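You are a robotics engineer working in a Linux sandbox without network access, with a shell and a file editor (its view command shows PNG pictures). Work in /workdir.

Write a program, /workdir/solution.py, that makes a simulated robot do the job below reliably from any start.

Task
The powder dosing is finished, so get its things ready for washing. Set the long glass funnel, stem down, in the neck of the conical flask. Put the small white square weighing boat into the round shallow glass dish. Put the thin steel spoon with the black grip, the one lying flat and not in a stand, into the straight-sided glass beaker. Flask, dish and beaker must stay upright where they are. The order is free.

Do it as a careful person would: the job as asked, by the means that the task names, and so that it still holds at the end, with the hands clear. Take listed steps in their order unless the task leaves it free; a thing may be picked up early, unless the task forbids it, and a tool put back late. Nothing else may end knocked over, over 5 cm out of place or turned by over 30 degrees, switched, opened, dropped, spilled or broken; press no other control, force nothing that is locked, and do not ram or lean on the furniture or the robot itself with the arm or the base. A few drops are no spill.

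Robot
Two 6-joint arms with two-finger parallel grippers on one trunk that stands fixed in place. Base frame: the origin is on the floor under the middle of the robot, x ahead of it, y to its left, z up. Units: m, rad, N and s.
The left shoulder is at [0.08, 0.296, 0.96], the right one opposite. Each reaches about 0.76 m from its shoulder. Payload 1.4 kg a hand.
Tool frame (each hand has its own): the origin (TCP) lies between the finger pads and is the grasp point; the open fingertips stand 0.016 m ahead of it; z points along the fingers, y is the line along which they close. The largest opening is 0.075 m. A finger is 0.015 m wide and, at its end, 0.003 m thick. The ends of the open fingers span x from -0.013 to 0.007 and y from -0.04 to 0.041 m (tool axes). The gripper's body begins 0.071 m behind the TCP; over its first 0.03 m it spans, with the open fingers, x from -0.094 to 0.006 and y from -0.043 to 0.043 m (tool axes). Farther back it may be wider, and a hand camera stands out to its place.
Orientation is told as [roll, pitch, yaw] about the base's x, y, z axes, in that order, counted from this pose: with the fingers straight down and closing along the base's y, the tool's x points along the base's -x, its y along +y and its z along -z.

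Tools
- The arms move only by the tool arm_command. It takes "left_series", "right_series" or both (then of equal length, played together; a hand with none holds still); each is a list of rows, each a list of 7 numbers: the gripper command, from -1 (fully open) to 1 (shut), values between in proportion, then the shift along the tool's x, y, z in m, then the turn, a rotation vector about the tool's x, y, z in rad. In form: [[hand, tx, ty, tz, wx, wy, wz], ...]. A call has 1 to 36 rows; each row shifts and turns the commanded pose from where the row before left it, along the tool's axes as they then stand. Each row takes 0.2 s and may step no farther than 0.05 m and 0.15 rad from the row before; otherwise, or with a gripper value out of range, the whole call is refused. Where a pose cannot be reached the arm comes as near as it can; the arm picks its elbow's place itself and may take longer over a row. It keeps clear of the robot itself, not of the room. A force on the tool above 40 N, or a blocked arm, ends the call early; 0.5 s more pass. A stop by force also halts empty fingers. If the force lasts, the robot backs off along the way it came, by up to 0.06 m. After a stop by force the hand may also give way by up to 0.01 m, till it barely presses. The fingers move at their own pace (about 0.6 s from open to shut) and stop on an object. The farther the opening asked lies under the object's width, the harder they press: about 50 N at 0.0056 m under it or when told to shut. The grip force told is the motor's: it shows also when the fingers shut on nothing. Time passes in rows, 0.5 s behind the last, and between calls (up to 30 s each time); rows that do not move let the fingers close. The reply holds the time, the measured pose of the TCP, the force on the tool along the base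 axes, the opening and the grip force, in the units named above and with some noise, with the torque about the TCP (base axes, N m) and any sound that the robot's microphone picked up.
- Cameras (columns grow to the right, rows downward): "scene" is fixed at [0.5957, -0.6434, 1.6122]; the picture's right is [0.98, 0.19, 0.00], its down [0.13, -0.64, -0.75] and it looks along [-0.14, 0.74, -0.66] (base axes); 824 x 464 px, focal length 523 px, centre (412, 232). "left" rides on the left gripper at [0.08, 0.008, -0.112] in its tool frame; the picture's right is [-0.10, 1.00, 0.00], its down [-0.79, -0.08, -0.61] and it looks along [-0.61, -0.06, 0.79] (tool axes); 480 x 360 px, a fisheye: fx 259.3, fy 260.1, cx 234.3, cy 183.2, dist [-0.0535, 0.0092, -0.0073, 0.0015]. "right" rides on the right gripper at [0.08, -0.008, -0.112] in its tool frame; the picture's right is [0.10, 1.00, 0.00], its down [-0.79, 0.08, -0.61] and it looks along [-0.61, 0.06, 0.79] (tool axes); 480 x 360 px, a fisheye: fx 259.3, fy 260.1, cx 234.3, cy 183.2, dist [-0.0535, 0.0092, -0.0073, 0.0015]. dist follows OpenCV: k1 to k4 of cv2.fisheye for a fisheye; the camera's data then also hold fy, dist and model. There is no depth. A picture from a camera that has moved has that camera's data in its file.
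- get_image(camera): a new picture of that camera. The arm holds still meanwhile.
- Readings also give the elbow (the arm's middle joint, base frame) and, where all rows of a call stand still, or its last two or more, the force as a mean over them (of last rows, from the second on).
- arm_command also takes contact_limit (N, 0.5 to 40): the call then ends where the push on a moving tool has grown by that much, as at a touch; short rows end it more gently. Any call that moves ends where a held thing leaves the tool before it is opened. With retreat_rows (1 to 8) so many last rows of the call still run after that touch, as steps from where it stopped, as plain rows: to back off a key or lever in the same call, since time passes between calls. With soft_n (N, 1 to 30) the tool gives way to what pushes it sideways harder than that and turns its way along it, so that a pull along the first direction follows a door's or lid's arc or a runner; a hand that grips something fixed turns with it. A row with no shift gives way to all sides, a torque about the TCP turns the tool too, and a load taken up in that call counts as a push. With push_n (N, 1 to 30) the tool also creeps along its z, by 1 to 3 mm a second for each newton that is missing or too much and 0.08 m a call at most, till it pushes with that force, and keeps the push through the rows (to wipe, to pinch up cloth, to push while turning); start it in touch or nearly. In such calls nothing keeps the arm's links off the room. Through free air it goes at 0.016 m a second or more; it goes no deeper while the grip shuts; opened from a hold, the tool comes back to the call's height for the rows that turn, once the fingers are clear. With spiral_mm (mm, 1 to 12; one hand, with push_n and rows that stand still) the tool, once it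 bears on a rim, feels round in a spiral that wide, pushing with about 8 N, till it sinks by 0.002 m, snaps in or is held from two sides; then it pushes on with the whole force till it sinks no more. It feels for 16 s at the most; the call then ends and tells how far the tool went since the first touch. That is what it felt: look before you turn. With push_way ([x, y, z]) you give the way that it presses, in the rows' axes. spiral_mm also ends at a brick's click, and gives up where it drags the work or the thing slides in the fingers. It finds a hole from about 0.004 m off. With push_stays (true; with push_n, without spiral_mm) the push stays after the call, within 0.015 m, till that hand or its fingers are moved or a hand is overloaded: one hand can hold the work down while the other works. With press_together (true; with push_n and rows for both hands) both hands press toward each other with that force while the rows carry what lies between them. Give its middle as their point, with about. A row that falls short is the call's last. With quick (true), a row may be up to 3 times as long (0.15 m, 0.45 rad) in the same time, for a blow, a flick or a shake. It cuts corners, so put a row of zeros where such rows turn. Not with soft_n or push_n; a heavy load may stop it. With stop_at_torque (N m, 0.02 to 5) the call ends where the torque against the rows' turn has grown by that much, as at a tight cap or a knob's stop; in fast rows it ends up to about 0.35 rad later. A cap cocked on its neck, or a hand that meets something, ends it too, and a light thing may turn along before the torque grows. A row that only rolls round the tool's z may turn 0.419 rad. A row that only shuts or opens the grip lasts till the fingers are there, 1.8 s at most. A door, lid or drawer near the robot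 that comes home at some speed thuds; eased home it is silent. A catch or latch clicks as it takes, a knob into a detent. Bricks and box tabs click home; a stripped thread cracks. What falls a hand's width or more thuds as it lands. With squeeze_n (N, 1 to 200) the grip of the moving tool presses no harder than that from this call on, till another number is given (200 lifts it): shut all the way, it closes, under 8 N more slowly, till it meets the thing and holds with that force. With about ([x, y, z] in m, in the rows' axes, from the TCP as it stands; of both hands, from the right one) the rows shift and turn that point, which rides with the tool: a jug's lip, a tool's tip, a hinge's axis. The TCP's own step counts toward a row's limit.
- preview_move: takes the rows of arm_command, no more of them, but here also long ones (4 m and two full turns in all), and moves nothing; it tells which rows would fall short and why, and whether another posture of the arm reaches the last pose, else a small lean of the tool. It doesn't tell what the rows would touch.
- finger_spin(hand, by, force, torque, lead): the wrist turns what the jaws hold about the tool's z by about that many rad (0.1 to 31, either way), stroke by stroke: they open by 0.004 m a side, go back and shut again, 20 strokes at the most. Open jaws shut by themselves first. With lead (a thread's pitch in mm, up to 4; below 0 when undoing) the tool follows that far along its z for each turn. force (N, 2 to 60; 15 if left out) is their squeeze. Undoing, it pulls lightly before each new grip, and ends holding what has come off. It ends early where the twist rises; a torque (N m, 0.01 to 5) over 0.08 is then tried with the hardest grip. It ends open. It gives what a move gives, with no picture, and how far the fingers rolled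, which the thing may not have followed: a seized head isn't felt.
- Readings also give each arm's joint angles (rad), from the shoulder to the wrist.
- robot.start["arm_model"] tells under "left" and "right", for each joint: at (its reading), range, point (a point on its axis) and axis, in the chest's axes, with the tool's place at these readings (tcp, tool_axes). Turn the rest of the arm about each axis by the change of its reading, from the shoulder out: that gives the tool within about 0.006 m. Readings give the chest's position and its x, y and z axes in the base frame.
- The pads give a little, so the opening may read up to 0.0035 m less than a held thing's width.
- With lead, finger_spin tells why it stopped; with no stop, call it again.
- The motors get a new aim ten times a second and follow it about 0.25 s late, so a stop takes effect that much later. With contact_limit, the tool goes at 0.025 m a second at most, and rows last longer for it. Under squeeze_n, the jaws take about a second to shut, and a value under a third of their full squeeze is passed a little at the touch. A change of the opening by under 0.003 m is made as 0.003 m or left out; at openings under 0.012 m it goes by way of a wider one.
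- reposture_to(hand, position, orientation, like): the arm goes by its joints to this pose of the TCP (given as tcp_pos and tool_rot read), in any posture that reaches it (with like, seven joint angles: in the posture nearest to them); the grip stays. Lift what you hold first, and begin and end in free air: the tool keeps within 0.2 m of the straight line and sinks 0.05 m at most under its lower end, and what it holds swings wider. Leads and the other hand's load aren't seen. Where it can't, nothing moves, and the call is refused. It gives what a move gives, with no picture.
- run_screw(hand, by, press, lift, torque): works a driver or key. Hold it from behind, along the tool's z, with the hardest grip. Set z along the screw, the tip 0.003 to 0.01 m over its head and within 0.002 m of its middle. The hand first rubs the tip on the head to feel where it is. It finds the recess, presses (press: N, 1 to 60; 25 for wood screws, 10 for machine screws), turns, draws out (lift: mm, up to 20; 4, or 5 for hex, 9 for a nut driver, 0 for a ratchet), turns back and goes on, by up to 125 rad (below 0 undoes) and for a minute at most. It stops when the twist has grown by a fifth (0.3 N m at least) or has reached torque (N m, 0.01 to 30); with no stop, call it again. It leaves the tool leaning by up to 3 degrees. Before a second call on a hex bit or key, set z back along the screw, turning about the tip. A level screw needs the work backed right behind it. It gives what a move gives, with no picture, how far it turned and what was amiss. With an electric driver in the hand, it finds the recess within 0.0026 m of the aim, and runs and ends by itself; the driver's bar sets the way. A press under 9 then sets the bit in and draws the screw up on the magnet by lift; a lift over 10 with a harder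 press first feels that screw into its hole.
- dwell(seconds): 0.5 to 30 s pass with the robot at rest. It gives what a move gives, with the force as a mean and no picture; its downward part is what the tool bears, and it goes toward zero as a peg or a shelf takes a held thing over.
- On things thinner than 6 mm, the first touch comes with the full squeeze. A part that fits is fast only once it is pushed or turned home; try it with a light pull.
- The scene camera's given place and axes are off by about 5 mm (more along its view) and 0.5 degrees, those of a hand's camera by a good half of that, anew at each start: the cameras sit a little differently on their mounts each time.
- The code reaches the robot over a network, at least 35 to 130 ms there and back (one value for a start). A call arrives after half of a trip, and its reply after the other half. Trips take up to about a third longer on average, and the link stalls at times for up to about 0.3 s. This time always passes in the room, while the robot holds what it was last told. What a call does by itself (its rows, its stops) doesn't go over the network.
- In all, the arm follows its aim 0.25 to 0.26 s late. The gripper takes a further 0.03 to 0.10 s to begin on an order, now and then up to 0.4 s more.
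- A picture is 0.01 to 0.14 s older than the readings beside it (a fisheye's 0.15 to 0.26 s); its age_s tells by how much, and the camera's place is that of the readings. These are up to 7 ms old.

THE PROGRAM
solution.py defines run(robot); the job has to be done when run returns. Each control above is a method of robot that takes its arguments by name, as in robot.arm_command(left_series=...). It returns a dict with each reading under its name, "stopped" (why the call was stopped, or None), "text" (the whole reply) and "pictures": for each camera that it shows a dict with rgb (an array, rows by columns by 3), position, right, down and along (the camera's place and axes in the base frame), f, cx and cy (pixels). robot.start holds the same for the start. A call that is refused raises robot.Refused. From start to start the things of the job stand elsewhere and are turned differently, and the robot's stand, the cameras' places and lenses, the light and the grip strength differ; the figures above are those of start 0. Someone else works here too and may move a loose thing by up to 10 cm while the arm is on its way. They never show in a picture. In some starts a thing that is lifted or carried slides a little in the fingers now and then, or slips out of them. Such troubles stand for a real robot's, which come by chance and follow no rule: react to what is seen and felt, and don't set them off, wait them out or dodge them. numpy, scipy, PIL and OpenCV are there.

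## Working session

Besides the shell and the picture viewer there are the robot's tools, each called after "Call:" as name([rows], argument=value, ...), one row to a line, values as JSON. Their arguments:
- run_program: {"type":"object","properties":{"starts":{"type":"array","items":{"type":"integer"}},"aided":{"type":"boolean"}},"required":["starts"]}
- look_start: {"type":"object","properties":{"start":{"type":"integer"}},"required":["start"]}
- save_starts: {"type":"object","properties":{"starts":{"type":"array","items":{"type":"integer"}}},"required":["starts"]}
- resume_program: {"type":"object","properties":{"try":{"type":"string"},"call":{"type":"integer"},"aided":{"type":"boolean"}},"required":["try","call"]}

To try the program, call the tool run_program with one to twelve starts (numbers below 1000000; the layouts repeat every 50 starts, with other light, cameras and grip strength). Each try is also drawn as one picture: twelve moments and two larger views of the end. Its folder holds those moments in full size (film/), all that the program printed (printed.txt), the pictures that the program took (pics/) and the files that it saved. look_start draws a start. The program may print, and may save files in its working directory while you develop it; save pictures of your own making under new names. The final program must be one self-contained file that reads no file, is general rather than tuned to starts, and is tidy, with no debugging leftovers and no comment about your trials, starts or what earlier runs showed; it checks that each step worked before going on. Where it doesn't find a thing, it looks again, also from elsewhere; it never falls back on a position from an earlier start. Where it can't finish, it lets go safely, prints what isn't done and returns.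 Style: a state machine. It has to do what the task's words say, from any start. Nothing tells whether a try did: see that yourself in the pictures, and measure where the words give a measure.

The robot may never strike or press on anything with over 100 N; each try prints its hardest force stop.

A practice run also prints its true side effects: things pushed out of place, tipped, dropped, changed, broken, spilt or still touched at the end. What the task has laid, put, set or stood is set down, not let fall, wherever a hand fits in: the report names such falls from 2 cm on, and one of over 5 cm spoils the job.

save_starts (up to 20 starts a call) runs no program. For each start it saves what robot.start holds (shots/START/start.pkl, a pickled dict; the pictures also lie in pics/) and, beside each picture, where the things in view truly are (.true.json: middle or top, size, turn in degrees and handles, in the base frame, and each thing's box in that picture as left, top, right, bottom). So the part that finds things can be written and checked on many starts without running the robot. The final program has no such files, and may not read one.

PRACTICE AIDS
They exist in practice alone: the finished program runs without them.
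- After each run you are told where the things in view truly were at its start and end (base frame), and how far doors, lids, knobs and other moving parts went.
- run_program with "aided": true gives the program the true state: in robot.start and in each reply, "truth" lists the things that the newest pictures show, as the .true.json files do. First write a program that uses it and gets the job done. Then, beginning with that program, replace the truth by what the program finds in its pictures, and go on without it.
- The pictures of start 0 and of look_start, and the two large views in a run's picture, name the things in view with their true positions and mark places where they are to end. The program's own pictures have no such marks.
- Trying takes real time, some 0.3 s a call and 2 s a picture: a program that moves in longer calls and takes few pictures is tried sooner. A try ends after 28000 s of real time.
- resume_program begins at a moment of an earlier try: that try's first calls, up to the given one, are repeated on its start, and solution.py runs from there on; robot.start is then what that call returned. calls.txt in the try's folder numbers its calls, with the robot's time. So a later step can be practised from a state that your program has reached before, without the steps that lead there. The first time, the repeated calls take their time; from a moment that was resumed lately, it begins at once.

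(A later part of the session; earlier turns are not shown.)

Call:
run_program(starts=[335,337,338,339,353,356,359,362,365,368,371,374], aided=true)

```text
start 335: the program ran to its end; ended at 281 s after 144 calls; force stops 0; side effects: none; picture: runs/043_start335/film.png
truly, at the start (base frame, m): glass funnel middle [0.495, 0.05, 0.934], turned 180.0 degrees; conical flask middle [0.529, -0.059, 0.982], turned 5.0 degrees; white weighing boat middle [0.39, 0.241, 0.915], turned 15.0 degrees; petri dish middle [0.526, 0.228, 0.917], turned -18.0 degrees; powder spoon middle [0.46, -0.15, 0.924], turned -179.0 degrees; lab beaker middle [0.625, -0.201, 0.957], turned 35.0 degrees; balance power key middle [0.677, 0.295, 0.959], slid to -0.0 (shut 0.0, open 0.002); balance front door middle [0.642, 0.47, 1.099], slid to 0.0 (shut 0.0, open 0.16)
truly, at the end (base frame, m): glass funnel middle [0.537, -0.063, 1.032], turned 144.0 degrees; conical flask middle [0.529, -0.059, 0.982], turned 5.0 degrees; white weighing boat middle [0.527, 0.228, 0.919], turned -9.0 degrees; petri dish middle [0.526, 0.228, 0.917], turned -19.0 degrees; powder spoon middle [0.621, -0.197, 0.972], turned -125.0 degrees; lab beaker middle [0.625, -0.201, 0.957], turned 35.0 degrees; balance front door middle [0.642, 0.47, 1.099], slid to 0.0 (shut 0.0, open 0.16); acrylic cabinet door middle [0.708, -0.332, 1.163], turned to 0.0 degrees (shut 0.0, open 100.0)
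truly, parts that move: balance power key slides from 0 (shut) to 2 (open) mm: -0 at the start, -0 to -0 on the way, -0 at the end; balance front door slides from 0 (shut) to 160 (open) mm: 0 at the start, 0 to 0 on the way, 0 at the end; acrylic cabinet door turns from 0 (shut) to 100 (open) degrees: 0 at the start, 0 to 0 on the way, 0 at the end; weighing pan slides from 0 (shut) to 3 (open) mm: 0 at the start, 0 to 0 on the way, 0 at the end; balance far door slides from 0 (shut) to 160 (open) mm: 0 at the start, 0 to 0 on the way, 0 at the end; lower acrylic tray slides from 0 (shut) to 170 (open) mm: 0 at the start, 0 to 0 on the way, 0 at the end; middle acrylic tray slides from 0 (shut) to 170 (open) mm: 0 at the start, 0 to 0 on the way, 0 at the end; balance tare key slides from 0 (shut) to 2 (open) mm: -0 at the start, -0 to -0 on the way, -0 at the end
Could not lift the thing: the left arm stopped: stopped in row 7 (left hand): the held thing left the tool; the commanded pose is now the measured one
The boat is in the dish.
The spoon is in the beaker.
The funnel is in the flask.

start 337: the program did not end by itself; ended at 181 s after 98 calls; force stops 0; side effects: funnel was dropped, not set down; picture: runs/043_start337/film.png
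truly, at the start (base frame, m): glass funnel middle [0.495, 0.0, 0.934], turned 180.0 degrees; conical flask middle [0.683, -0.026, 0.982], turned -84.0 degrees; white weighing boat middle [0.537, 0.359, 0.915], turned 112.0 degrees; petri dish middle [0.589, 0.12, 0.917], turned 98.0 degrees; powder spoon middle [0.46, -0.2, 0.924], turned -179.0 degrees; lab beaker middle [0.604, -0.174, 0.957], turned 22.0 degrees; balance front door middle [0.642, 0.42, 1.099], slid to 0.0 (shut 0.0, open 0.16); balance power key middle [0.677, 0.245, 0.959], slid to -0.0 (shut 0.0, open 0.002); balance tare key middle [0.717, 0.245, 0.959], slid to -0.0 (shut 0.0, open 0.002); analytical balance middle [0.737, 0.392, 1.072], turned -90.0 degrees
truly, at the end (base frame, m): glass funnel middle [0.484, -0.123, 0.934], turned 101.0 degrees; conical flask middle [0.683, -0.026, 0.982], turned -84.0 degrees; white weighing boat middle [0.587, 0.12, 0.919], turned 74.0 degrees; petri dish middle [0.589, 0.12, 0.917], turned 98.0 degrees; powder spoon middle [0.598, -0.173, 0.972], turned -122.0 degrees; lab beaker middle [0.602, -0.176, 0.957], turned 24.0 degrees; balance front door middle [0.642, 0.42, 1.099], slid to 0.0 (shut 0.0, open 0.16); balance power key middle [0.677, 0.245, 0.959], slid to -0.0 (shut 0.0, open 0.002); acrylic cabinet door middle [0.708, -0.382, 1.163], turned to 0.0 degrees (shut 0.0, open 100.0)
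truly, parts that move: balance front door slides from 0 (shut) to 160 (open) mm: 0 at the start, 0 to 0 on the way, 0 at the end; balance power key slides from 0 (shut) to 2 (open) mm: -0 at the start, -0 to -0 on the way, -0 at the end; balance tare key slides from 0 (shut) to 2 (open) mm: -0 at the start, -0 to -0 on the way, -0 at the end; acrylic cabinet door turns from 0 (shut) to 100 (open) degrees: 0 at the start, 0 to 0 on the way, 0 at the end; weighing pan slides from 0 (shut) to 3 (open) mm: 0 at the start, 0 to 0 on the way, 0 at the end; balance calibrate key slides from 0 (shut) to 2 (open) mm: -0 at the start, -0 to -0 on the way, -0 at the end; balance print key slides from 0 (shut) to 2 (open) mm: -0 at the start, -0 to -0 on the way, -0 at the end; balance far door slides from 0 (shut) to 160 (open) mm: 0 at the start, 0 to 0 on the way, 0 at the end
Could not bring the thing over its vessel: the left arm stopped: stopped in row 19 (left hand): the held thing left the tool; the commanded pose is now the measured one

start 338: the program ran to its end; ended at 222 s after 134 calls; force stops 0; side effects: none; picture: runs/043_start338/film.png
truly, at the start (base frame, m): glass funnel middle [0.495, -0.05, 0.934], turned 180.0 degrees; conical flask middle [0.691, -0.142, 0.982], turned 175.0 degrees; white weighing boat middle [0.388, 0.27, 0.915], turned -61.0 degrees; petri dish middle [0.496, 0.078, 0.917], turned -99.0 degrees; powder spoon middle [0.46, -0.25, 0.924], turned -179.0 degrees; lab beaker middle [0.592, -0.359, 0.957], turned -32.0 degrees; balance front door middle [0.642, 0.37, 1.099], slid to 0.0 (shut 0.0, open 0.16); balance power key middle [0.677, 0.195, 0.959], slid to -0.0 (shut 0.0, open 0.002); analytical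 balance cord middle [0.578, 0.602, 0.919]; balance tare key middle [0.717, 0.195, 0.959], slid to -0.0 (shut 0.0, open 0.002); analytical balance middle [0.737, 0.342, 1.072], turned -90.0 degrees; glass vial middle [0.737, 0.378, 1.034], turned -90.0 degrees; weighing pan middle [0.737, 0.379, 0.998], slid to 0.0 (shut 0.0, open 0.003)
truly, at the end (base frame, m): glass funnel middle [0.69, -0.14, 1.029], turned 151.0 degrees; conical flask middle [0.691, -0.142, 0.982], turned 175.0 degrees; white weighing boat middle [0.496, 0.076, 0.919], turned -117.0 degrees; petri dish middle [0.496, 0.078, 0.917], turned -99.0 degrees; powder spoon middle [0.592, -0.359, 0.972], turned 178.0 degrees; lab beaker middle [0.592, -0.359, 0.957], turned -32.0 degrees; balance front door middle [0.642, 0.37, 1.099], slid to 0.0 (shut 0.0, open 0.16); acrylic cabinet door middle [0.708, -0.432, 1.163], turned to 0.0 degrees (shut 0.0, open 100.0)
truly, parts that move: balance front door slides from 0 (shut) to 160 (open) mm: 0 at the start, 0 to 0 on the way, 0 at the end; balance power key slides from 0 (shut) to 2 (open) mm: -0 at the start, -0 to -0 on the way, -0 at the end; balance tare key slides from 0 (shut) to 2 (open) mm: -0 at the start, -0 to -0 on the way, -0 at the end; weighing pan slides from 0 (shut) to 3 (open) mm: 0 at the start, 0 to 0 on the way, 0 at the end; acrylic cabinet door turns from 0 (shut) to 100 (open) degrees: 0 at the start, 0 to 0 on the way, 0 at the end; balance far door slides from 0 (shut) to 160 (open) mm: 0 at the start, 0 to 0 on the way, 0 at the end; balance calibrate key slides from 0 (shut) to 2 (open) mm: -0 at the start, -0 to -0 on the way, -0 at the end; balance print key slides from 0 (shut) to 2 (open) mm: -0 at the start, -0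 to -0 on the way, -0 at the end
Could not take hold of the thing: the boat is not between the fingers
The boat is in the dish.
The spoon is in the beaker.
The funnel is in the flask.

start 339: the program ran to its end; ended at 248 s after 150 calls; force stops 0; side effects: none; picture: runs/043_start339/film.png
truly, at the start (base frame, m): glass funnel middle [0.495, 0.05, 0.934], turned 180.0 degrees; conical flask middle [0.691, 0.018, 0.982], turned -101.0 degrees; white weighing boat middle [0.441, 0.402, 0.915], turned -172.0 degrees; petri dish middle [0.561, 0.214, 0.917], turned 13.0 degrees; powder spoon middle [0.46, -0.15, 0.924], turned -179.0 degrees; lab beaker middle [0.639, -0.257, 0.957], turned 4.0 degrees; balance power key middle [0.677, 0.295, 0.959], slid to -0.0 (shut 0.0, open 0.002); balance front door middle [0.642, 0.47, 1.099], slid to 0.0 (shut 0.0, open 0.16); balance tare key middle [0.717, 0.295, 0.959], slid to -0.0 (shut 0.0, open 0.002)
truly, at the end (base frame, m): glass funnel middle [0.692, 0.02, 1.029], turned 161.0 degrees; conical flask middle [0.691, 0.019, 0.982], turned -102.0 degrees; white weighing boat middle [0.565, 0.213, 0.919], turned 171.0 degrees; petri dish middle [0.561, 0.214, 0.917], turned 13.0 degrees; powder spoon middle [0.638, -0.255, 0.972], turned -162.0 degrees; lab beaker middle [0.639, -0.257, 0.957], turned 4.0 degrees; balance front door middle [0.642, 0.47, 1.099], slid to 0.0 (shut 0.0, open 0.16); balance power key middle [0.677, 0.295, 0.959], slid to -0.0 (shut 0.0, open 0.002); acrylic cabinet door middle [0.708, -0.332, 1.163], turned to 0.0 degrees (shut 0.0, open 100.0); balance tare key middle [0.717, 0.295, 0.959], slid to -0.0 (shut 0.0, open 0.002)
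truly, parts that move: balance power key slides from 0 (shut) to 2 (open) mm: -0 at the start, -0 to -0 on the way, -0 at the end; balance front door slides from 0 (shut) to 160 (open) mm: 0 at the start, 0 to 0 on the way, 0 at the end; balance tare key slides from 0 (shut) to 2 (open) mm: -0 at the start, -0 to -0 on the way, -0 at the end; acrylic cabinet door turns from 0 (shut) to 100 (open) degrees: 0 at the start, 0 to 0 on the way, 0 at the end; weighing pan slides from 0 (shut) to 3 (open) mm: 0 at the start, 0 to 0 on the way, 0 at the end; balance calibrate key slides from 0 (shut) to 2 (open) mm: -0 at the start, -0 to -0 on the way, -0 at the end; balance far door slides from 0 (shut) to 160 (open) mm: 0 at the start, 0 to 0 on the way, 0 at the end; lower acrylic tray slides from 0 (shut) to 170 (open) mm: 0 at the start, 0 to 0 on the way, 0 at the end
Could not take hold of the thing: the boat is not between the fingers
The boat is in the dish.
The spoon is in the beaker.
The funnel is in the flask.

start 353: the program ran to its end; ended at 221 s after 128 calls; force stops 0; side effects: none; picture: runs/043_start353/film.png
truly, at the start (base frame, m): glass funnel middle [0.495, 0.05, 0.934], turned 180.0 degrees; conical flask middle [0.5, -0.064, 0.982], turned -112.0 degrees; white weighing boat middle [0.529, 0.286, 0.915], turned 119.0 degrees; petri dish middle [0.635, 0.18, 0.917], turned -3.0 degrees; powder spoon middle [0.46, -0.15, 0.924], turned -179.0 degrees; lab beaker middle [0.637, -0.122, 0.957], turned 150.0 degrees; balance power key middle [0.677, 0.295, 0.959], slid to -0.0 (shut 0.0, open 0.002); balance front door middle [0.642, 0.47, 1.099], slid to 0.0 (shut 0.0, open 0.16); balance tare key middle [0.717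, 0.295, 0.959], slid to -0.0 (shut 0.0, open 0.002)
truly, at the end (base frame, m): glass funnel middle [0.495, -0.059, 1.032], turned 135.0 degrees; conical flask middle [0.5, -0.064, 0.982], turned -112.0 degrees; white weighing boat middle [0.635, 0.178, 0.919], turned 77.0 degrees; petri dish middle [0.635, 0.18, 0.917], turned -3.0 degrees; powder spoon middle [0.634, -0.125, 0.972], turned -162.0 degrees; lab beaker middle [0.637, -0.122, 0.957], turned 150.0 degrees; balance front door middle [0.642, 0.47, 1.099], slid to 0.0 (shut 0.0, open 0.16); balance power key middle [0.677, 0.295, 0.959], slid to -0.0 (shut 0.0, open 0.002); acrylic cabinet door middle [0.708, -0.332, 1.163], turned to 0.0 degrees (shut 0.0, open 100.0)
truly, parts that move: balance power key slides from 0 (shut) to 2 (open) mm: -0 at the start, -0 to -0 on the way, -0 at the end; balance front door slides from 0 (shut) to 160 (open) mm: 0 at the start, 0 to 0 on the way, 0 at the end; balance tare key slides from 0 (shut) to 2 (open) mm: -0 at the start, -0 to -0 on the way, -0 at the end; acrylic cabinet door turns from 0 (shut) to 100 (open) degrees: 0 at the start, 0 to 0 on the way, 0 at the end; balance calibrate key slides from 0 (shut) to 2 (open) mm: -0 at the start, -0 to -0 on the way, -0 at the end; balance print key slides from 0 (shut) to 2 (open) mm: -0 at the start, -0 to -0 on the way, -0 at the end; weighing pan slides from 0 (shut) to 3 (open) mm: 0 at the start, 0 to 0 on the way, 0 at the end; balance far door slides from 0 (shut) to 160 (open) mm: 0 at the start, 0 to 0 on the way, 0 at the end
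The boat is in the dish.
The spoon is in the beaker.
The funnel is in the flask.

start 356: the program ran to its end; ended at 220 s after 120 calls; force stops 0; side effects: none; picture: runs/043_start356/film.png
truly, at the start (base frame, m): glass funnel middle [0.495, 0.05, 0.934], turned 180.0 degrees; conical flask middle [0.632, -0.074, 0.982], turned -77.0 degrees; white weighing boat middle [0.527, 0.337, 0.915], turned -171.0 degrees; petri dish middle [0.571, 0.174, 0.917], turned -68.0 degrees; powder spoon middle [0.46, -0.15, 0.924], turned -179.0 degrees; lab beaker middle [0.594, -0.301, 0.957], turned 141.0 degrees; balance power key middle [0.677, 0.295, 0.959], slid to -0.0 (shut 0.0, open 0.002); balance front door middle [0.642, 0.47, 1.099], slid to 0.0 (shut 0.0, open 0.16); balance tare key middle [0.717, 0.295, 0.959], slid to -0.0 (shut 0.0, open 0.002)
truly, at the end (base frame, m): glass funnel middle [0.634, -0.079, 1.032], turned 147.0 degrees; conical flask middle [0.633, -0.073, 0.982], turned -77.0 degrees; white weighing boat middle [0.571, 0.172, 0.919], turned 166.0 degrees; petri dish middle [0.571, 0.174, 0.917], turned -69.0 degrees; powder spoon middle [0.593, -0.298, 0.971], turned 175.0 degrees; lab beaker middle [0.594, -0.301, 0.957], turned 141.0 degrees; balance front door middle [0.642, 0.47, 1.099], slid to 0.0 (shut 0.0, open 0.16); balance power key middle [0.677, 0.295, 0.959], slid to -0.0 (shut 0.0, open 0.002); acrylic cabinet door middle [0.708, -0.332, 1.163], turned to 0.0 degrees (shut 0.0, open 100.0); balance tare key middle [0.717, 0.295, 0.959], slid to -0.0 (shut 0.0, open 0.002)
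truly, parts that move: balance power key slides from 0 (shut) to 2 (open) mm: -0 at the start, -0 to -0 on the way, -0 at the end; balance front door slides from 0 (shut) to 160 (open) mm: 0 at the start, 0 to 0 on the way, 0 at the end; balance tare key slides from 0 (shut) to 2 (open) mm: -0 at the start, -0 to -0 on the way, -0 at the end; acrylic cabinet door turns from 0 (shut) to 100 (open) degrees: 0 at the start, 0 to 0 on the way, 0 at the end; balance calibrate key slides from 0 (shut) to 2 (open) mm: -0 at the start, -0 to -0 on the way, -0 at the end; weighing pan slides from 0 (shut) to 3 (open) mm: 0 at the start, 0 to 0 on the way, 0 at the end; balance print key slides from 0 (shut) to 2 (open) mm: -0 at the start, -0 to -0 on the way, -0 at the end; balance far door slides from 0 (shut) to 160 (open) mm: 0 at the start, 0 to 0 on the way, 0 at the end
The boat is in the dish.
The spoon is in the beaker.
The funnel is in the flask.

start 359: the program did not end by itself; ended at 202 s after 121 calls; force stops 0; side effects: none; picture: runs/043_start359/film.png
truly, at the start (base frame, m): glass funnel middle [0.495, -0.05, 0.934], turned 180.0 degrees; conical flask middle [0.519, -0.162, 0.982], turned -112.0 degrees; white weighing boat middle [0.531, 0.244, 0.915], turned 82.0 degrees; petri dish middle [0.456, 0.059, 0.917], turned -176.0 degrees; powder spoon middle [0.46, -0.25, 0.924], turned -179.0 degrees; lab beaker middle [0.497, -0.342, 0.957], turned 35.0 degrees; balance front door middle [0.642, 0.37, 1.099], slid to 0.0 (shut 0.0, open 0.16); balance power key middle [0.677, 0.195, 0.959], slid to -0.0 (shut 0.0, open 0.002); analytical balance cord middle [0.578, 0.602, 0.919]; analytical balance middle [0.737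, 0.342, 1.072], turned -90.0 degrees; glass vial middle [0.737, 0.378, 1.034], turned -90.0 degrees; weighing pan middle [0.737, 0.379, 0.998], slid to 0.0 (shut 0.0, open 0.003)
truly, at the end (base frame, m): glass funnel middle [0.522, -0.157, 1.032], turned 167.0 degrees; conical flask middle [0.519, -0.162, 0.982], turned -113.0 degrees; white weighing boat middle [0.458, 0.057, 0.919], turned 60.0 degrees; petri dish middle [0.456, 0.059, 0.917], turned -177.0 degrees; powder spoon middle [0.497, -0.337, 0.972], turned -175.0 degrees; lab beaker middle [0.497, -0.342, 0.957], turned 35.0 degrees; balance front door middle [0.642, 0.37, 1.099], slid to 0.0 (shut 0.0, open 0.16); acrylic cabinet door middle [0.708, -0.432, 1.163], turned to 0.0 degrees (shut 0.0, open 100.0); balance power key middle [0.677, 0.195, 0.959], slid to -0.0 (shut 0.0, open 0.002)
truly, parts that move: balance front door slides from 0 (shut) to 160 (open) mm: 0 at the start, 0 to 0 on the way, 0 at the end; balance power key slides from 0 (shut) to 2 (open) mm: -0 at the start, -0 to -0 on the way, -0 at the end; weighing pan slides from 0 (shut) to 3 (open) mm: 0 at the start, 0 to 0 on the way, 0 at the end; acrylic cabinet door turns from 0 (shut) to 100 (open) degrees: 0 at the start, 0 to 0 on the way, 0 at the end; balance far door slides from 0 (shut) to 160 (open) mm: 0 at the start, 0 to 0 on the way, 0 at the end; balance tare key slides from 0 (shut) to 2 (open) mm: -0 at the start, -0 to -0 on the way, -0 at the end; balance calibrate key slides from 0 (shut) to 2 (open) mm: -0 at the start, -0 to -0 on the way, -0 at the end; balance print key slides from 0 (shut) to 2 (open) mm: -0 at the start, -0 to -0 on the way, -0 at the end

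start 362: the program ran to its end; ended at 199 s after 118 calls; force stops 0; side effects: none; picture: runs/043_start362/film.png
truly, at the start (base frame, m): glass funnel middle [0.495, 0.0, 0.934], turned 180.0 degrees; conical flask middle [0.701, 0.006, 0.982], turned 127.0 degrees; white weighing boat middle [0.578, 0.221, 0.915], turned -170.0 degrees; petri dish middle [0.479, 0.219, 0.917], turned 13.0 degrees; powder spoon middle [0.46, -0.2, 0.924], turned -179.0 degrees; lab beaker middle [0.577, -0.306, 0.957], turned -98.0 degrees; balance front door middle [0.642, 0.42, 1.099], slid to 0.0 (shut 0.0, open 0.16); balance power key middle [0.677, 0.245, 0.959], slid to -0.0 (shut 0.0, open 0.002); balance tare key middle [0.717, 0.245, 0.959], slid to -0.0 (shut 0.0, open 0.002); analytical balance middle [0.737, 0.392, 1.072], turned -90.0 degrees
truly, at the end (base frame, m): glass funnel middle [0.703, 0.004, 1.029], turned 174.0 degrees; conical flask middle [0.702, 0.005, 0.982], turned 128.0 degrees; white weighing boat middle [0.481, 0.22, 0.919], turned 170.0 degrees; petri dish middle [0.479, 0.219, 0.917], turned 13.0 degrees; powder spoon middle [0.575, -0.308, 0.972], turned 142.0 degrees; lab beaker middle [0.577, -0.306, 0.957], turned -98.0 degrees; balance front door middle [0.642, 0.42, 1.099], slid to 0.0 (shut 0.0, open 0.16); acrylic cabinet door middle [0.708, -0.382, 1.163], turned to 0.0 degrees (shut 0.0, open 100.0)
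truly, parts that move: balance front door slides from 0 (shut) to 160 (open) mm: 0 at the start, 0 to 0 on the way, 0 at the end; balance power key slides from 0 (shut) to 2 (open) mm: -0 at the start, -0 to -0 on the way, -0 at the end; balance tare key slides from 0 (shut) to 2 (open) mm: -0 at the start, -0 to -0 on the way, -0 at the end; acrylic cabinet door turns from 0 (shut) to 100 (open) degrees: 0 at the start, 0 to 0 on the way, 0 at the end; weighing pan slides from 0 (shut) to 3 (open) mm: 0 at the start, 0 to 0 on the way, 0 at the end; balance far door slides from 0 (shut) to 160 (open) mm: 0 at the start, 0 to 0 on the way, 0 at the end; balance calibrate key slides from 0 (shut) to 2 (open) mm: -0 at the start, -0 to -0 on the way, -0 at the end; lower acrylic tray slides from 0 (shut) to 170 (open) mm: 0 at the start, 0 to 0 on the way, 0 at the end
The boat is in the dish.
The spoon is in the beaker.
The funnel is in the flask.

start 365: the program ran to its end; ended at 256 s after 145 calls; force stops 0; side effects: none; picture: runs/043_start365/film.png
truly, at the start (base frame, m): glass funnel middle [0.545, -0.1, 0.934], turned 180.0 degrees; conical flask middle [0.753, -0.189, 0.982], turned 97.0 degrees; white weighing boat middle [0.434, 0.203, 0.915], turned -95.0 degrees; petri dish middle [0.481, 0.021, 0.917], turned -21.0 degrees; powder spoon middle [0.51, -0.3, 0.924], turned -179.0 degrees; lab beaker middle [0.612, -0.374, 0.957], turned -75.0 degrees; balance power key middle [0.727, 0.145, 0.959], slid to -0.0 (shut 0.0, open 0.002)
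truly, at the end (base frame, m): glass funnel middle [0.752, -0.192, 1.029], turned 144.0 degrees; conical flask middle [0.754, -0.193, 0.982], turned 100.0 degrees; white weighing boat middle [0.481, 0.019, 0.919], turned -123.0 degrees; petri dish middle [0.481, 0.021, 0.917], turned -21.0 degrees; powder spoon middle [0.61, -0.382, 0.972], turned 165.0 degrees; lab beaker middle [0.612, -0.374, 0.957], turned -75.0 degrees; balance front door middle [0.692, 0.32, 1.099], slid to 0.0 (shut 0.0, open 0.16)
truly, parts that move: balance power key slides from 0 (shut) to 2 (open) mm: -0 at the start, -0 to -0 on the way, -0 at the end; balance front door slides from 0 (shut) to 160 (open) mm: 0 at the start, 0 to 0 on the way, 0 at the end; balance tare key slides from 0 (shut) to 2 (open) mm: -0 at the start, -0 to -0 on the way, -0 at the end; weighing pan slides from 0 (shut) to 3 (open) mm: 0 at the start, 0 to 0 on the way, 0 at the end; balance calibrate key slides from 0 (shut) to 2 (open) mm: -0 at the start, -0 to -0 on the way, -0 at the end; balance print key slides from 0 (shut) to 2 (open) mm: -0 at the start, -0 to -0 on the way, -0 at the end; acrylic cabinet door turns from 0 (shut) to 100 (open) degrees: 0 at the start, 0 to 0 on the way, 0 at the end; lower acrylic tray slides from 0 (shut) to 170 (open) mm: 0 at the start, 0 to 0 on the way, 0 at the end
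The boat is in the dish.
The spoon is in the beaker.
The funnel is in the flask.

start 368: the program ran to its end; ended at 201 s after 121 calls; force stops 0; side effects: none; picture: runs/043_start368/film.png
truly, at the start (base frame, m): glass funnel middle [0.495, 0.1, 0.934], turned 180.0 degrees; conical flask middle [0.669, -0.007, 0.982], turned 96.0 degrees; white weighing boat middle [0.393, 0.255, 0.915], turned -12.0 degrees; petri dish middle [0.529, 0.351, 0.917], turned 100.0 degrees; powder spoon middle [0.46, -0.1, 0.924], turned -179.0 degrees; lab beaker middle [0.639, -0.213, 0.957], turned 163.0 degrees; balance power key middle [0.677, 0.345, 0.959], slid to -0.0 (shut 0.0, open 0.002); balance front door middle [0.642, 0.52, 1.099], slid to 0.0 (shut 0.0, open 0.16); balance tare key middle [0.717, 0.345, 0.959], slid to -0.0 (shut 0.0, open 0.002)
truly, at the end (base frame, m): glass funnel middle [0.669, -0.007, 1.029], turned 153.0 degrees; conical flask middle [0.669, -0.007, 0.982], turned 95.0 degrees; white weighing boat middle [0.53, 0.348, 0.919], turned 8.0 degrees; petri dish middle [0.529, 0.351, 0.917], turned 100.0 degrees; powder spoon middle [0.635, -0.213, 0.972], turned -147.0 degrees; lab beaker middle [0.639, -0.213, 0.957], turned 163.0 degrees; balance front door middle [0.642, 0.52, 1.099], slid to 0.0 (shut 0.0, open 0.16); acrylic cabinet door middle [0.708, -0.282, 1.163], turned to 0.0 degrees (shut 0.0, open 100.0)
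truly, parts that move: balance power key slides from 0 (shut) to 2 (open) mm: -0 at the start, -0 to -0 on the way, -0 at the end; balance front door slides from 0 (shut) to 160 (open) mm: 0 at the start, 0 to 0 on the way, 0 at the end; balance tare key slides from 0 (shut) to 2 (open) mm: -0 at the start, -0 to -0 on the way, -0 at the end; acrylic cabinet door turns from 0 (shut) to 100 (open) degrees: 0 at the start, 0 to 0 on the way, 0 at the end; weighing pan slides from 0 (shut) to 3 (open) mm: 0 at the start, 0 to 0 on the way, 0 at the end; balance far door slides from 0 (shut) to 160 (open) mm: 0 at the start, 0 to 0 on the way, 0 at the end; lower acrylic tray slides from 0 (shut) to 170 (open) mm: 0 at the start, 0 to 0 on the way, 0 at the end; balance calibrate key slides from 0 (shut) to 2 (open) mm: -0 at the start, -0 to -0 on the way, -0 at the end
The boat is in the dish.
The spoon is in the beaker.
The funnel is in the flask.

start 371: the program ran to its end; ended at 241 s after 136 calls; force stops 0; side effects: none; picture: runs/043_start371/film.png
truly, at the start (base frame, m): glass funnel middle [0.545, 0.0, 0.934], turned 180.0 degrees; conical flask middle [0.646, -0.113, 0.982], turned -15.0 degrees; white weighing boat middle [0.498, 0.102, 0.915], turned -134.0 degrees; petri dish middle [0.552, 0.262, 0.917], turned 115.0 degrees; powder spoon middle [0.51, -0.2, 0.924], turned -179.0 degrees; lab beaker middle [0.678, -0.284, 0.957], turned -155.0 degrees; balance power key middle [0.727, 0.245, 0.959], slid to -0.0 (shut 0.0, open 0.002)
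truly, at the end (base frame, m): glass funnel middle [0.646, -0.113, 1.029], turned 165.0 degrees; conical flask middle [0.646, -0.113, 0.982], turned -15.0 degrees; white weighing boat middle [0.553, 0.262, 0.919], turned -95.0 degrees; petri dish middle [0.552, 0.262, 0.917], turned 114.0 degrees; powder spoon middle [0.672, -0.279, 0.972], turned -133.0 degrees; lab beaker middle [0.678, -0.284, 0.957], turned -155.0 degrees; balance front door middle [0.692, 0.42, 1.099], slid to 0.0 (shut 0.0, open 0.16)
truly, parts that move: balance power key slides from 0 (shut) to 2 (open) mm: -0 at the start, -0 to -0 on the way, -0 at the end; balance front door slides from 0 (shut) to 160 (open) mm: 0 at the start, 0 to 0 on the way, 0 at the end; balance tare key slides from 0 (shut) to 2 (open) mm: -0 at the start, -0 to -0 on the way, -0 at the end; balance calibrate key slides from 0 (shut) to 2 (open) mm: -0 at the start, -0 to -0 on the way, -0 at the end; weighing pan slides from 0 (shut) to 3 (open) mm: 0 at the start, 0 to 0 on the way, 0 at the end; balance print key slides from 0 (shut) to 2 (open) mm: -0 at the start, -0 to -0 on the way, -0 at the end; balance far door slides from 0 (shut) to 160 (open) mm: 0 at the start, 0 to 0 on the way, 0 at the end; acrylic cabinet door turns from 0 (shut) to 100 (open) degrees: 0 at the start, 0 to 0 on the way, 0 at the end
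The boat is in the dish.
The spoon is in the beaker.
The funnel is in the flask.

start 374: the program ran to its end; ended at 239 s after 136 calls; force stops 0; side effects: none; picture: runs/043_start374/film.png
truly, at the start (base frame, m): glass funnel middle [0.545, 0.05, 0.934], turned 180.0 degrees; conical flask middle [0.748, -0.021, 0.982], turned -65.0 degrees; white weighing boat middle [0.424, 0.227, 0.915], turned -151.0 degrees; petri dish middle [0.607, 0.322, 0.917], turned 99.0 degrees; powder spoon middle [0.51, -0.15, 0.924], turned -179.0 degrees; lab beaker middle [0.653, -0.294, 0.957], turned -39.0 degrees; balance power key middle [0.727, 0.295, 0.959], slid to -0.0 (shut 0.0, open 0.002)
truly, at the end (base frame, m): glass funnel middle [0.749, -0.023, 1.029], turned 141.0 degrees; conical flask middle [0.748, -0.023, 0.982], turned -64.0 degrees; white weighing boat middle [0.609, 0.321, 0.919], turned -176.0 degrees; petri dish middle [0.607, 0.322, 0.917], turned 99.0 degrees; powder spoon middle [0.652, -0.292, 0.972], turned 178.0 degrees; lab beaker middle [0.653, -0.294, 0.957], turned -39.0 degrees; balance front door middle [0.692, 0.47, 1.099], slid to 0.0 (shut 0.0, open 0.16)
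truly, parts that move: balance power key slides from 0 (shut) to 2 (open) mm: -0 at the start, -0 to -0 on the way, -0 at the end; balance front door slides from 0 (shut) to 160 (open) mm: 0 at the start, 0 to 0 on the way, 0 at the end; balance tare key slides from 0 (shut) to 2 (open) mm: -0 at the start, -0 to -0 on the way, -0 at the end; balance calibrate key slides from 0 (shut) to 2 (open) mm: -0 at the start, -0 to -0 on the way, -0 at the end; balance print key slides from 0 (shut) to 2 (open) mm: -0 at the start, -0 to -0 on the way, -0 at the end; weighing pan slides from 0 (shut) to 3 (open) mm: 0 at the start, 0 to 0 on the way, 0 at the end; balance far door slides from 0 (shut) to 160 (open) mm: 0 at the start, 0 to 0 on the way, 0 at the end; acrylic cabinet door turns from 0 (shut) to 100 (open) degrees: 0 at the start, 0 to 0 on the way, 0 at the end
The boat is in the dish.
The spoon is in the beaker.
The funnel is in the flask.
```

```bash
cd /workdir; ls runs | tail -20; for r in runs/043_start337 runs/043_start359; do echo == $r; ls $r; tail -15 $r/printed.txt; tail -8 $r/calls.txt; done
```

```text
040_start326
040_start328
040_start329
040_start331
040_start332
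040_start334
041_start325
042_start325
043_start335
043_start337
043_start338
043_start339
043_start353
043_start356
043_start359
043_start362
043_start365
043_start368
043_start371
043_start374
== runs/043_start337
calls.txt
film
film.png
log.txt
pics
printed.txt
solution.py
v000.jpg
v001.jpg
v002.jpg
v003.jpg
v004.jpg
v005.jpg
v006.jpg
v007.jpg
v008.jpg
v009.jpg
v010.jpg
v011.jpg
v012.jpg
v013.jpg
v014.jpg
v015.jpg
v016.jpg
v017.jpg
v018.jpg
v019.jpg
v020.jpg
v021.jpg
v022.jpg
v023.jpg
v024.jpg
v025.jpg
v026.jpg
v027.jpg
v028.jpg
v029.jpg
v030.jpg
v031.jpg
v032.jpg
v033.jpg
v034.jpg
v035.jpg
v036.jpg
v037.jpg
v038.jpg
v039.jpg
v040.jpg
v041.jpg
v042.jpg
Could not bring the thing over its vessel: the left arm stopped: stopped in row 19 (left hand): the held thing left the tool; the commanded pose is now the measured one
91 167.7 s arm_command
92 168.9 s arm_command
93 173.4 s arm_command
94 178.8 s arm_command
95 180.1 s arm_command
96 180.2 s get_image
97 180.3 s get_image
98 180.5 s get_image
== runs/043_start359
calls.txt
film
film.png
log.txt
pics
printed.txt
solution.py
v000.jpg
v001.jpg
v002.jpg
v003.jpg
v004.jpg
v005.jpg
v006.jpg
v007.jpg
v008.jpg
v009.jpg
v010.jpg
v011.jpg
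v012.jpg
v013.jpg
v014.jpg
v015.jpg
v016.jpg
v017.jpg
v018.jpg
v019.jpg
v020.jpg
v021.jpg
v022.jpg
v023.jpg
v024.jpg
v025.jpg
v026.jpg
v027.jpg
v028.jpg
v029.jpg
v030.jpg
v031.jpg
v032.jpg
v033.jpg
v034.jpg
v035.jpg
v036.jpg
v037.jpg
v038.jpg
v039.jpg
v040.jpg
v041.jpg
v042.jpg
v043.jpg
v044.jpg
v045.jpg
v046.jpg
v047.jpg
v048.jpg
v049.jpg
v050.jpg
v051.jpg
v052.jpg
v053.jpg
v054.jpg
114 188.4 s get_image
115 188.5 s get_image
116 196.1 s arm_command
117 200.8 s arm_command
118 202.0 s arm_command
119 202.0 s get_image
120 202.1 s get_image
121 202.2 s get_image
```

```bash
cd /workdir; for r in runs/043_start337 runs/043_start359; do echo == $r; ls -la --time-style=full-iso $r | grep -v 'v0[0-3]' | tail -22; tail -25 $r/log.txt | cut -c1-220; done; ls -la --time-style=full-iso runs/043_*/calls.txt; free -m; nproc
```

```text
== runs/043_start337
total 6040
drwxr-xr-x   4 agent agent    4096 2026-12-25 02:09:00.194301942 +0000 .
drwxr-xr-x 222 agent agent   12288 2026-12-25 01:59:56.750275962 +0000 ..
-rw-r--r--   1 agent agent    2093 1970-01-01 00:00:00.000000000 +0000 calls.txt
drwxr-xr-x   2 agent agent    4096 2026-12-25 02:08:59.430301905 +0000 film
-rw-r--r--   1 agent agent 1416126 1970-01-01 00:00:00.000000000 +0000 film.png
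-rw-r--r--   1 agent agent    8676 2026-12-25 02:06:04.417775509 +0000 log.txt
drwxr-xr-x   2 agent agent    4096 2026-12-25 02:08:29.982300497 +0000 pics
-rw-r--r--   1 agent agent     169 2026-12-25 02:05:47.083850719 +0000 printed.txt
-rw-r--r--   1 agent agent   95813 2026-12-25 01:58:58.814787832 +0000 solution.py
-rw-r--r--   1 agent agent   80938 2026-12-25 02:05:14.798987541 +0000 v040.jpg
-rw-r--r--   1 agent agent   79036 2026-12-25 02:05:21.866291504 +0000 v041.jpg
-rw-r--r--   1 agent agent   76989 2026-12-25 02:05:26.998291750 +0000 v042.jpg
   l 20 d369.7 t 144.1 o 0.0356 0.0 z 0.9942 short 3 363 
    cand dish left 0.41 [0.6   0.124] {'l': 0.3, 's': 0.24}
v39 scene bea .43(.8) fun .37(.4) fla .57 dis .54(.9),.51 spo .46(.7) boa .53 |
v40 left bea .33,.32,.32gain fun .44(.6) fla .35(.4) dis .00(.0),.41F,.54TAKEN,.57 spo .44 boa .46 |
== GRASP call 81
   l 7 d37.2 t 148.9 o 0.0356 0.0 z 0.9633 short 1 31  miss [-1.1 -0.3  0.  -0.1  0.2 -0. ]
v41 left bea .33,.31,.32? fun .36(.5) fla .40(.3) dis .51 spo .49 boa .43 |
   l 6 d23.7 t 151.3 o 0.0356 0.0 z 0.9372 short 3 27  miss [-0.8  1.2 -3.5  0.4  0.8  0.3]
v42 left bea .37 fun .35(.5) dis .44(.7) spo .44 boa .43 |
   l 4 d6.8 t 153.2 o 0.0356 0.1 z 0.9329 short 3 6  miss [ 1.4  0.4 -3.   0.1  0.1 -0. ]
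   l 4 d5.9 t 154.7 o 0.0356 0.0 z 0.9359 short 1 4  miss [-0.7 -0.2 -0.1  0.1 -0.1 -0.2]
   settled [-0.7 -0.2 -0.1]
   l 8 d0.0 t 157.9 o 0.0097 28.2 z 0.936
== LIFT call 88
   l 8 d46.6 t 160.1 o 0.0097 27.2 z 0.9729 short 5 40  miss [-2.   1.9 -3.9  0.4  0.6 -0.1]
== CARRY call 89
0.0134 [-0.475  0.     0.   ]
   l 32 d214.3 t 165.5 o 0.0 5.3 z 1.2101 heard: thud stopped in row 19 (left hand): the held thing left the tool; the commanded pose is now the measured one
TROUBLE the left arm stopped: stopped in row 19 (left hand): the held thing left the tool; the commanded pose is now the measured one
== RECOVER call 90
   l 8 d0.0 t 167.7 o 0.0 5.1 z 1.21
   l 2 d0.0 t 168.9 o 0.036 0.1 z 1.21
   r 19 d316.6 t 173.4 o 0.0745 0.1 z 1.1167 short 6 329 
   l 24 d435.3 t 178.8 o 0.036 0.1 z 1.1132 short 2 434 
   l 2 d0.0 t 180.1 o 0.0749 0.0 z 1.1131
== runs/043_start359
-rw-r--r--   1 agent agent    2620 1970-01-01 00:00:00.000000000 +0000 calls.txt
drwxr-xr-x   2 agent agent    4096 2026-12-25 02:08:30.122300504 +0000 film
-rw-r--r--   1 agent agent 1366697 1970-01-01 00:00:00.000000000 +0000 film.png
-rw-r--r--   1 agent agent   10358 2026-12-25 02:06:17.884887096 +0000 log.txt
drwxr-xr-x   2 agent agent    4096 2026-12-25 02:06:24.139147306 +0000 pics
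-rw-r--r--   1 agent agent       0 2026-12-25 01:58:20.247461072 +0000 printed.txt
-rw-r--r--   1 agent agent   95813 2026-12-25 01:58:19.739362155 +0000 solution.py
-rw-r--r--   1 agent agent   67747 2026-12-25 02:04:07.125242089 +0000 v040.jpg
-rw-r--r--   1 agent agent   67091 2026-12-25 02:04:14.799413015 +0000 v041.jpg
-rw-r--r--   1 agent agent   64683 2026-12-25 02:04:21.257246218 +0000 v042.jpg
-rw-r--r--   1 agent agent   71802 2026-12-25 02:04:56.419587214 +0000 v043.jpg
-rw-r--r--   1 agent agent  176396 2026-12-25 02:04:56.430290288 +0000 v044.jpg
-rw-r--r--   1 agent agent   62486 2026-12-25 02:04:56.438747972 +0000 v045.jpg
-rw-r--r--   1 agent agent   71387 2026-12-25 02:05:15.588647888 +0000 v046.jpg
-rw-r--r--   1 agent agent  176047 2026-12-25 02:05:15.618291206 +0000 v047.jpg
-rw-r--r--   1 agent agent   63101 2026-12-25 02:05:15.640667655 +0000 v048.jpg
-rw-r--r--   1 agent agent   72062 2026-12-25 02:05:24.159668999 +0000 v049.jpg
-rw-r--r--   1 agent agent   74342 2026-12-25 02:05:31.338291957 +0000 v050.jpg
-rw-r--r--   1 agent agent   73570 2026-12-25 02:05:39.458292345 +0000 v051.jpg
-rw-r--r--   1 agent agent   72337 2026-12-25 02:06:05.671751167 +0000 v052.jpg
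-rw-r--r--   1 agent agent  166431 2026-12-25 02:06:05.682293599 +0000 v053.jpg
-rw-r--r--   1 agent agent   67037 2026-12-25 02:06:05.696989185 +0000 v054.jpg
   r 7 d26.2 t 171.0 o 0.0091 29.4 z 1.1792 short 2 27  miss [ 0.6 -0.1 -1.2  0.2  0.2  0.1]
v49 left bea .40 fla .38 fun .29 spo .59 | fun tip[  2.   5. 136.] err[ 1. -4. -5.] tilt 1/1
   r 9 d44.1 t 173.8 o 0.0088 28.6 z 1.1368 short 1 43  miss [ 0.1  0.2  0.8  0.1 -0.1  0.1]
v50 left bea .38(.7) fla .39 fun .36 spo .58 | fun tip[-1.  4. 94.] err[ 6. -2. -4.] tilt 2/0
   r 9 d47.7 t 176.6 o 0.0088 28.2 z 1.0879 short 2 49  miss [ 0.7  0.6 -1.6 -0.4  0.2 -0. ]
v51 left bea .37(.8) fla .41 fun .27 spo .56(.7) | fun tip[-6.  1. 45.] err[ 2. -3. -5.] tilt 2/2
   r 5 d9.9 t 178.7 o 0.0088 29.0 z 1.0773 short 1 10  miss [-0.7  0.4  0.3 -0.  -0.  -0. ]
   settled [-0.6  0.3  0.3]
== RELEASE call 105
   r 2 d0.0 t 179.8 o 0.013 1.1 z 1.077
   r 2 d0.0 t 180.8 o 0.0172 1.0 z 1.0767
   r 2 d0.0 t 181.8 o 0.0213 0.8 z 1.0762
   r 2 d0.0 t 183.3 o 0.0252 0.3 z 1.0765
   r 2 d0.0 t 184.2 o 0.0294 0.1 z 1.0765
   r 2 d0.0 t 185.4 o 0.0502 0.1 z 1.0765
   r 12 d75.0 t 188.3 o 0.0502 0.0 z 1.1031 short 10 76  miss [-0.5 -0.8 10.2  0.5 -1.7 -0.1]
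== CHECK call 112
v52 left bea .44 fla .39 fun .24,.20 spo .60 |
v53 scene bea .33(.7) fla .54 dis .62 fun .37 spo .45 boa .58 |
v54 right fla .22(.4) fun .29(.7),.31(.7) |
{'scene': np.float64(0.1457838224767359), 'left': np.float64(-0.024312813171080888), 'right': np.float64(0.0877654086342656)} [0.0025 0.0008 0.1427]
== CHOOSE call 115
   l 20 d233.3 t 196.1 o 0.0746 0.1 z 1.1186 short 5 225 
   r 21 d186.6 t 200.8 o 0.0502 0.0 z 1.1307 short 0 175 
   r 2 d0.0 t 202.0 o 0.0749 0.0 z 1.1308
-rw-r--r-- 1 agent agent 3161 1970-01-01 00:00:00.000000000 +0000 runs/043_start335/calls.txt
-rw-r--r-- 1 agent agent 2093 1970-01-01 00:00:00.000000000 +0000 runs/043_start337/calls.txt
-rw-r--r-- 1 agent agent 2907 1970-01-01 00:00:00.000000000 +0000 runs/043_start338/calls.txt
-rw-r--r-- 1 agent agent 3275 1970-01-01 00:00:00.000000000 +0000 runs/043_start339/calls.txt
-rw-r--r-- 1 agent agent 2773 1970-01-01 00:00:00.000000000 +0000 runs/043_start353/calls.txt
-rw-r--r-- 1 agent agent 2606 1970-01-01 00:00:00.000000000 +0000 runs/043_start356/calls.txt
-rw-r--r-- 1 agent agent 2620 1970-01-01 00:00:00.000000000 +0000 runs/043_start359/calls.txt
-rw-r--r-- 1 agent agent 2552 1970-01-01 00:00:00.000000000 +0000 runs/043_start362/calls.txt
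-rw-r--r-- 1 agent agent 3173 1970-01-01 00:00:00.000000000 +0000 runs/043_start365/calls.txt
-rw-r--r-- 1 agent agent 2614 1970-01-01 00:00:00.000000000 +0000 runs/043_start368/calls.txt
-rw-r--r-- 1 agent agent 2963 1970-01-01 00:00:00.000000000 +0000 runs/043_start371/calls.txt
-rw-r--r-- 1 agent agent 2977 1970-01-01 00:00:00.000000000 +0000 runs/043_start374/calls.txt
               total        used        free      shared  buff/cache   available
Mem:            3984         345        3392          13         475        3639
Swap:              0           0           0
2
```

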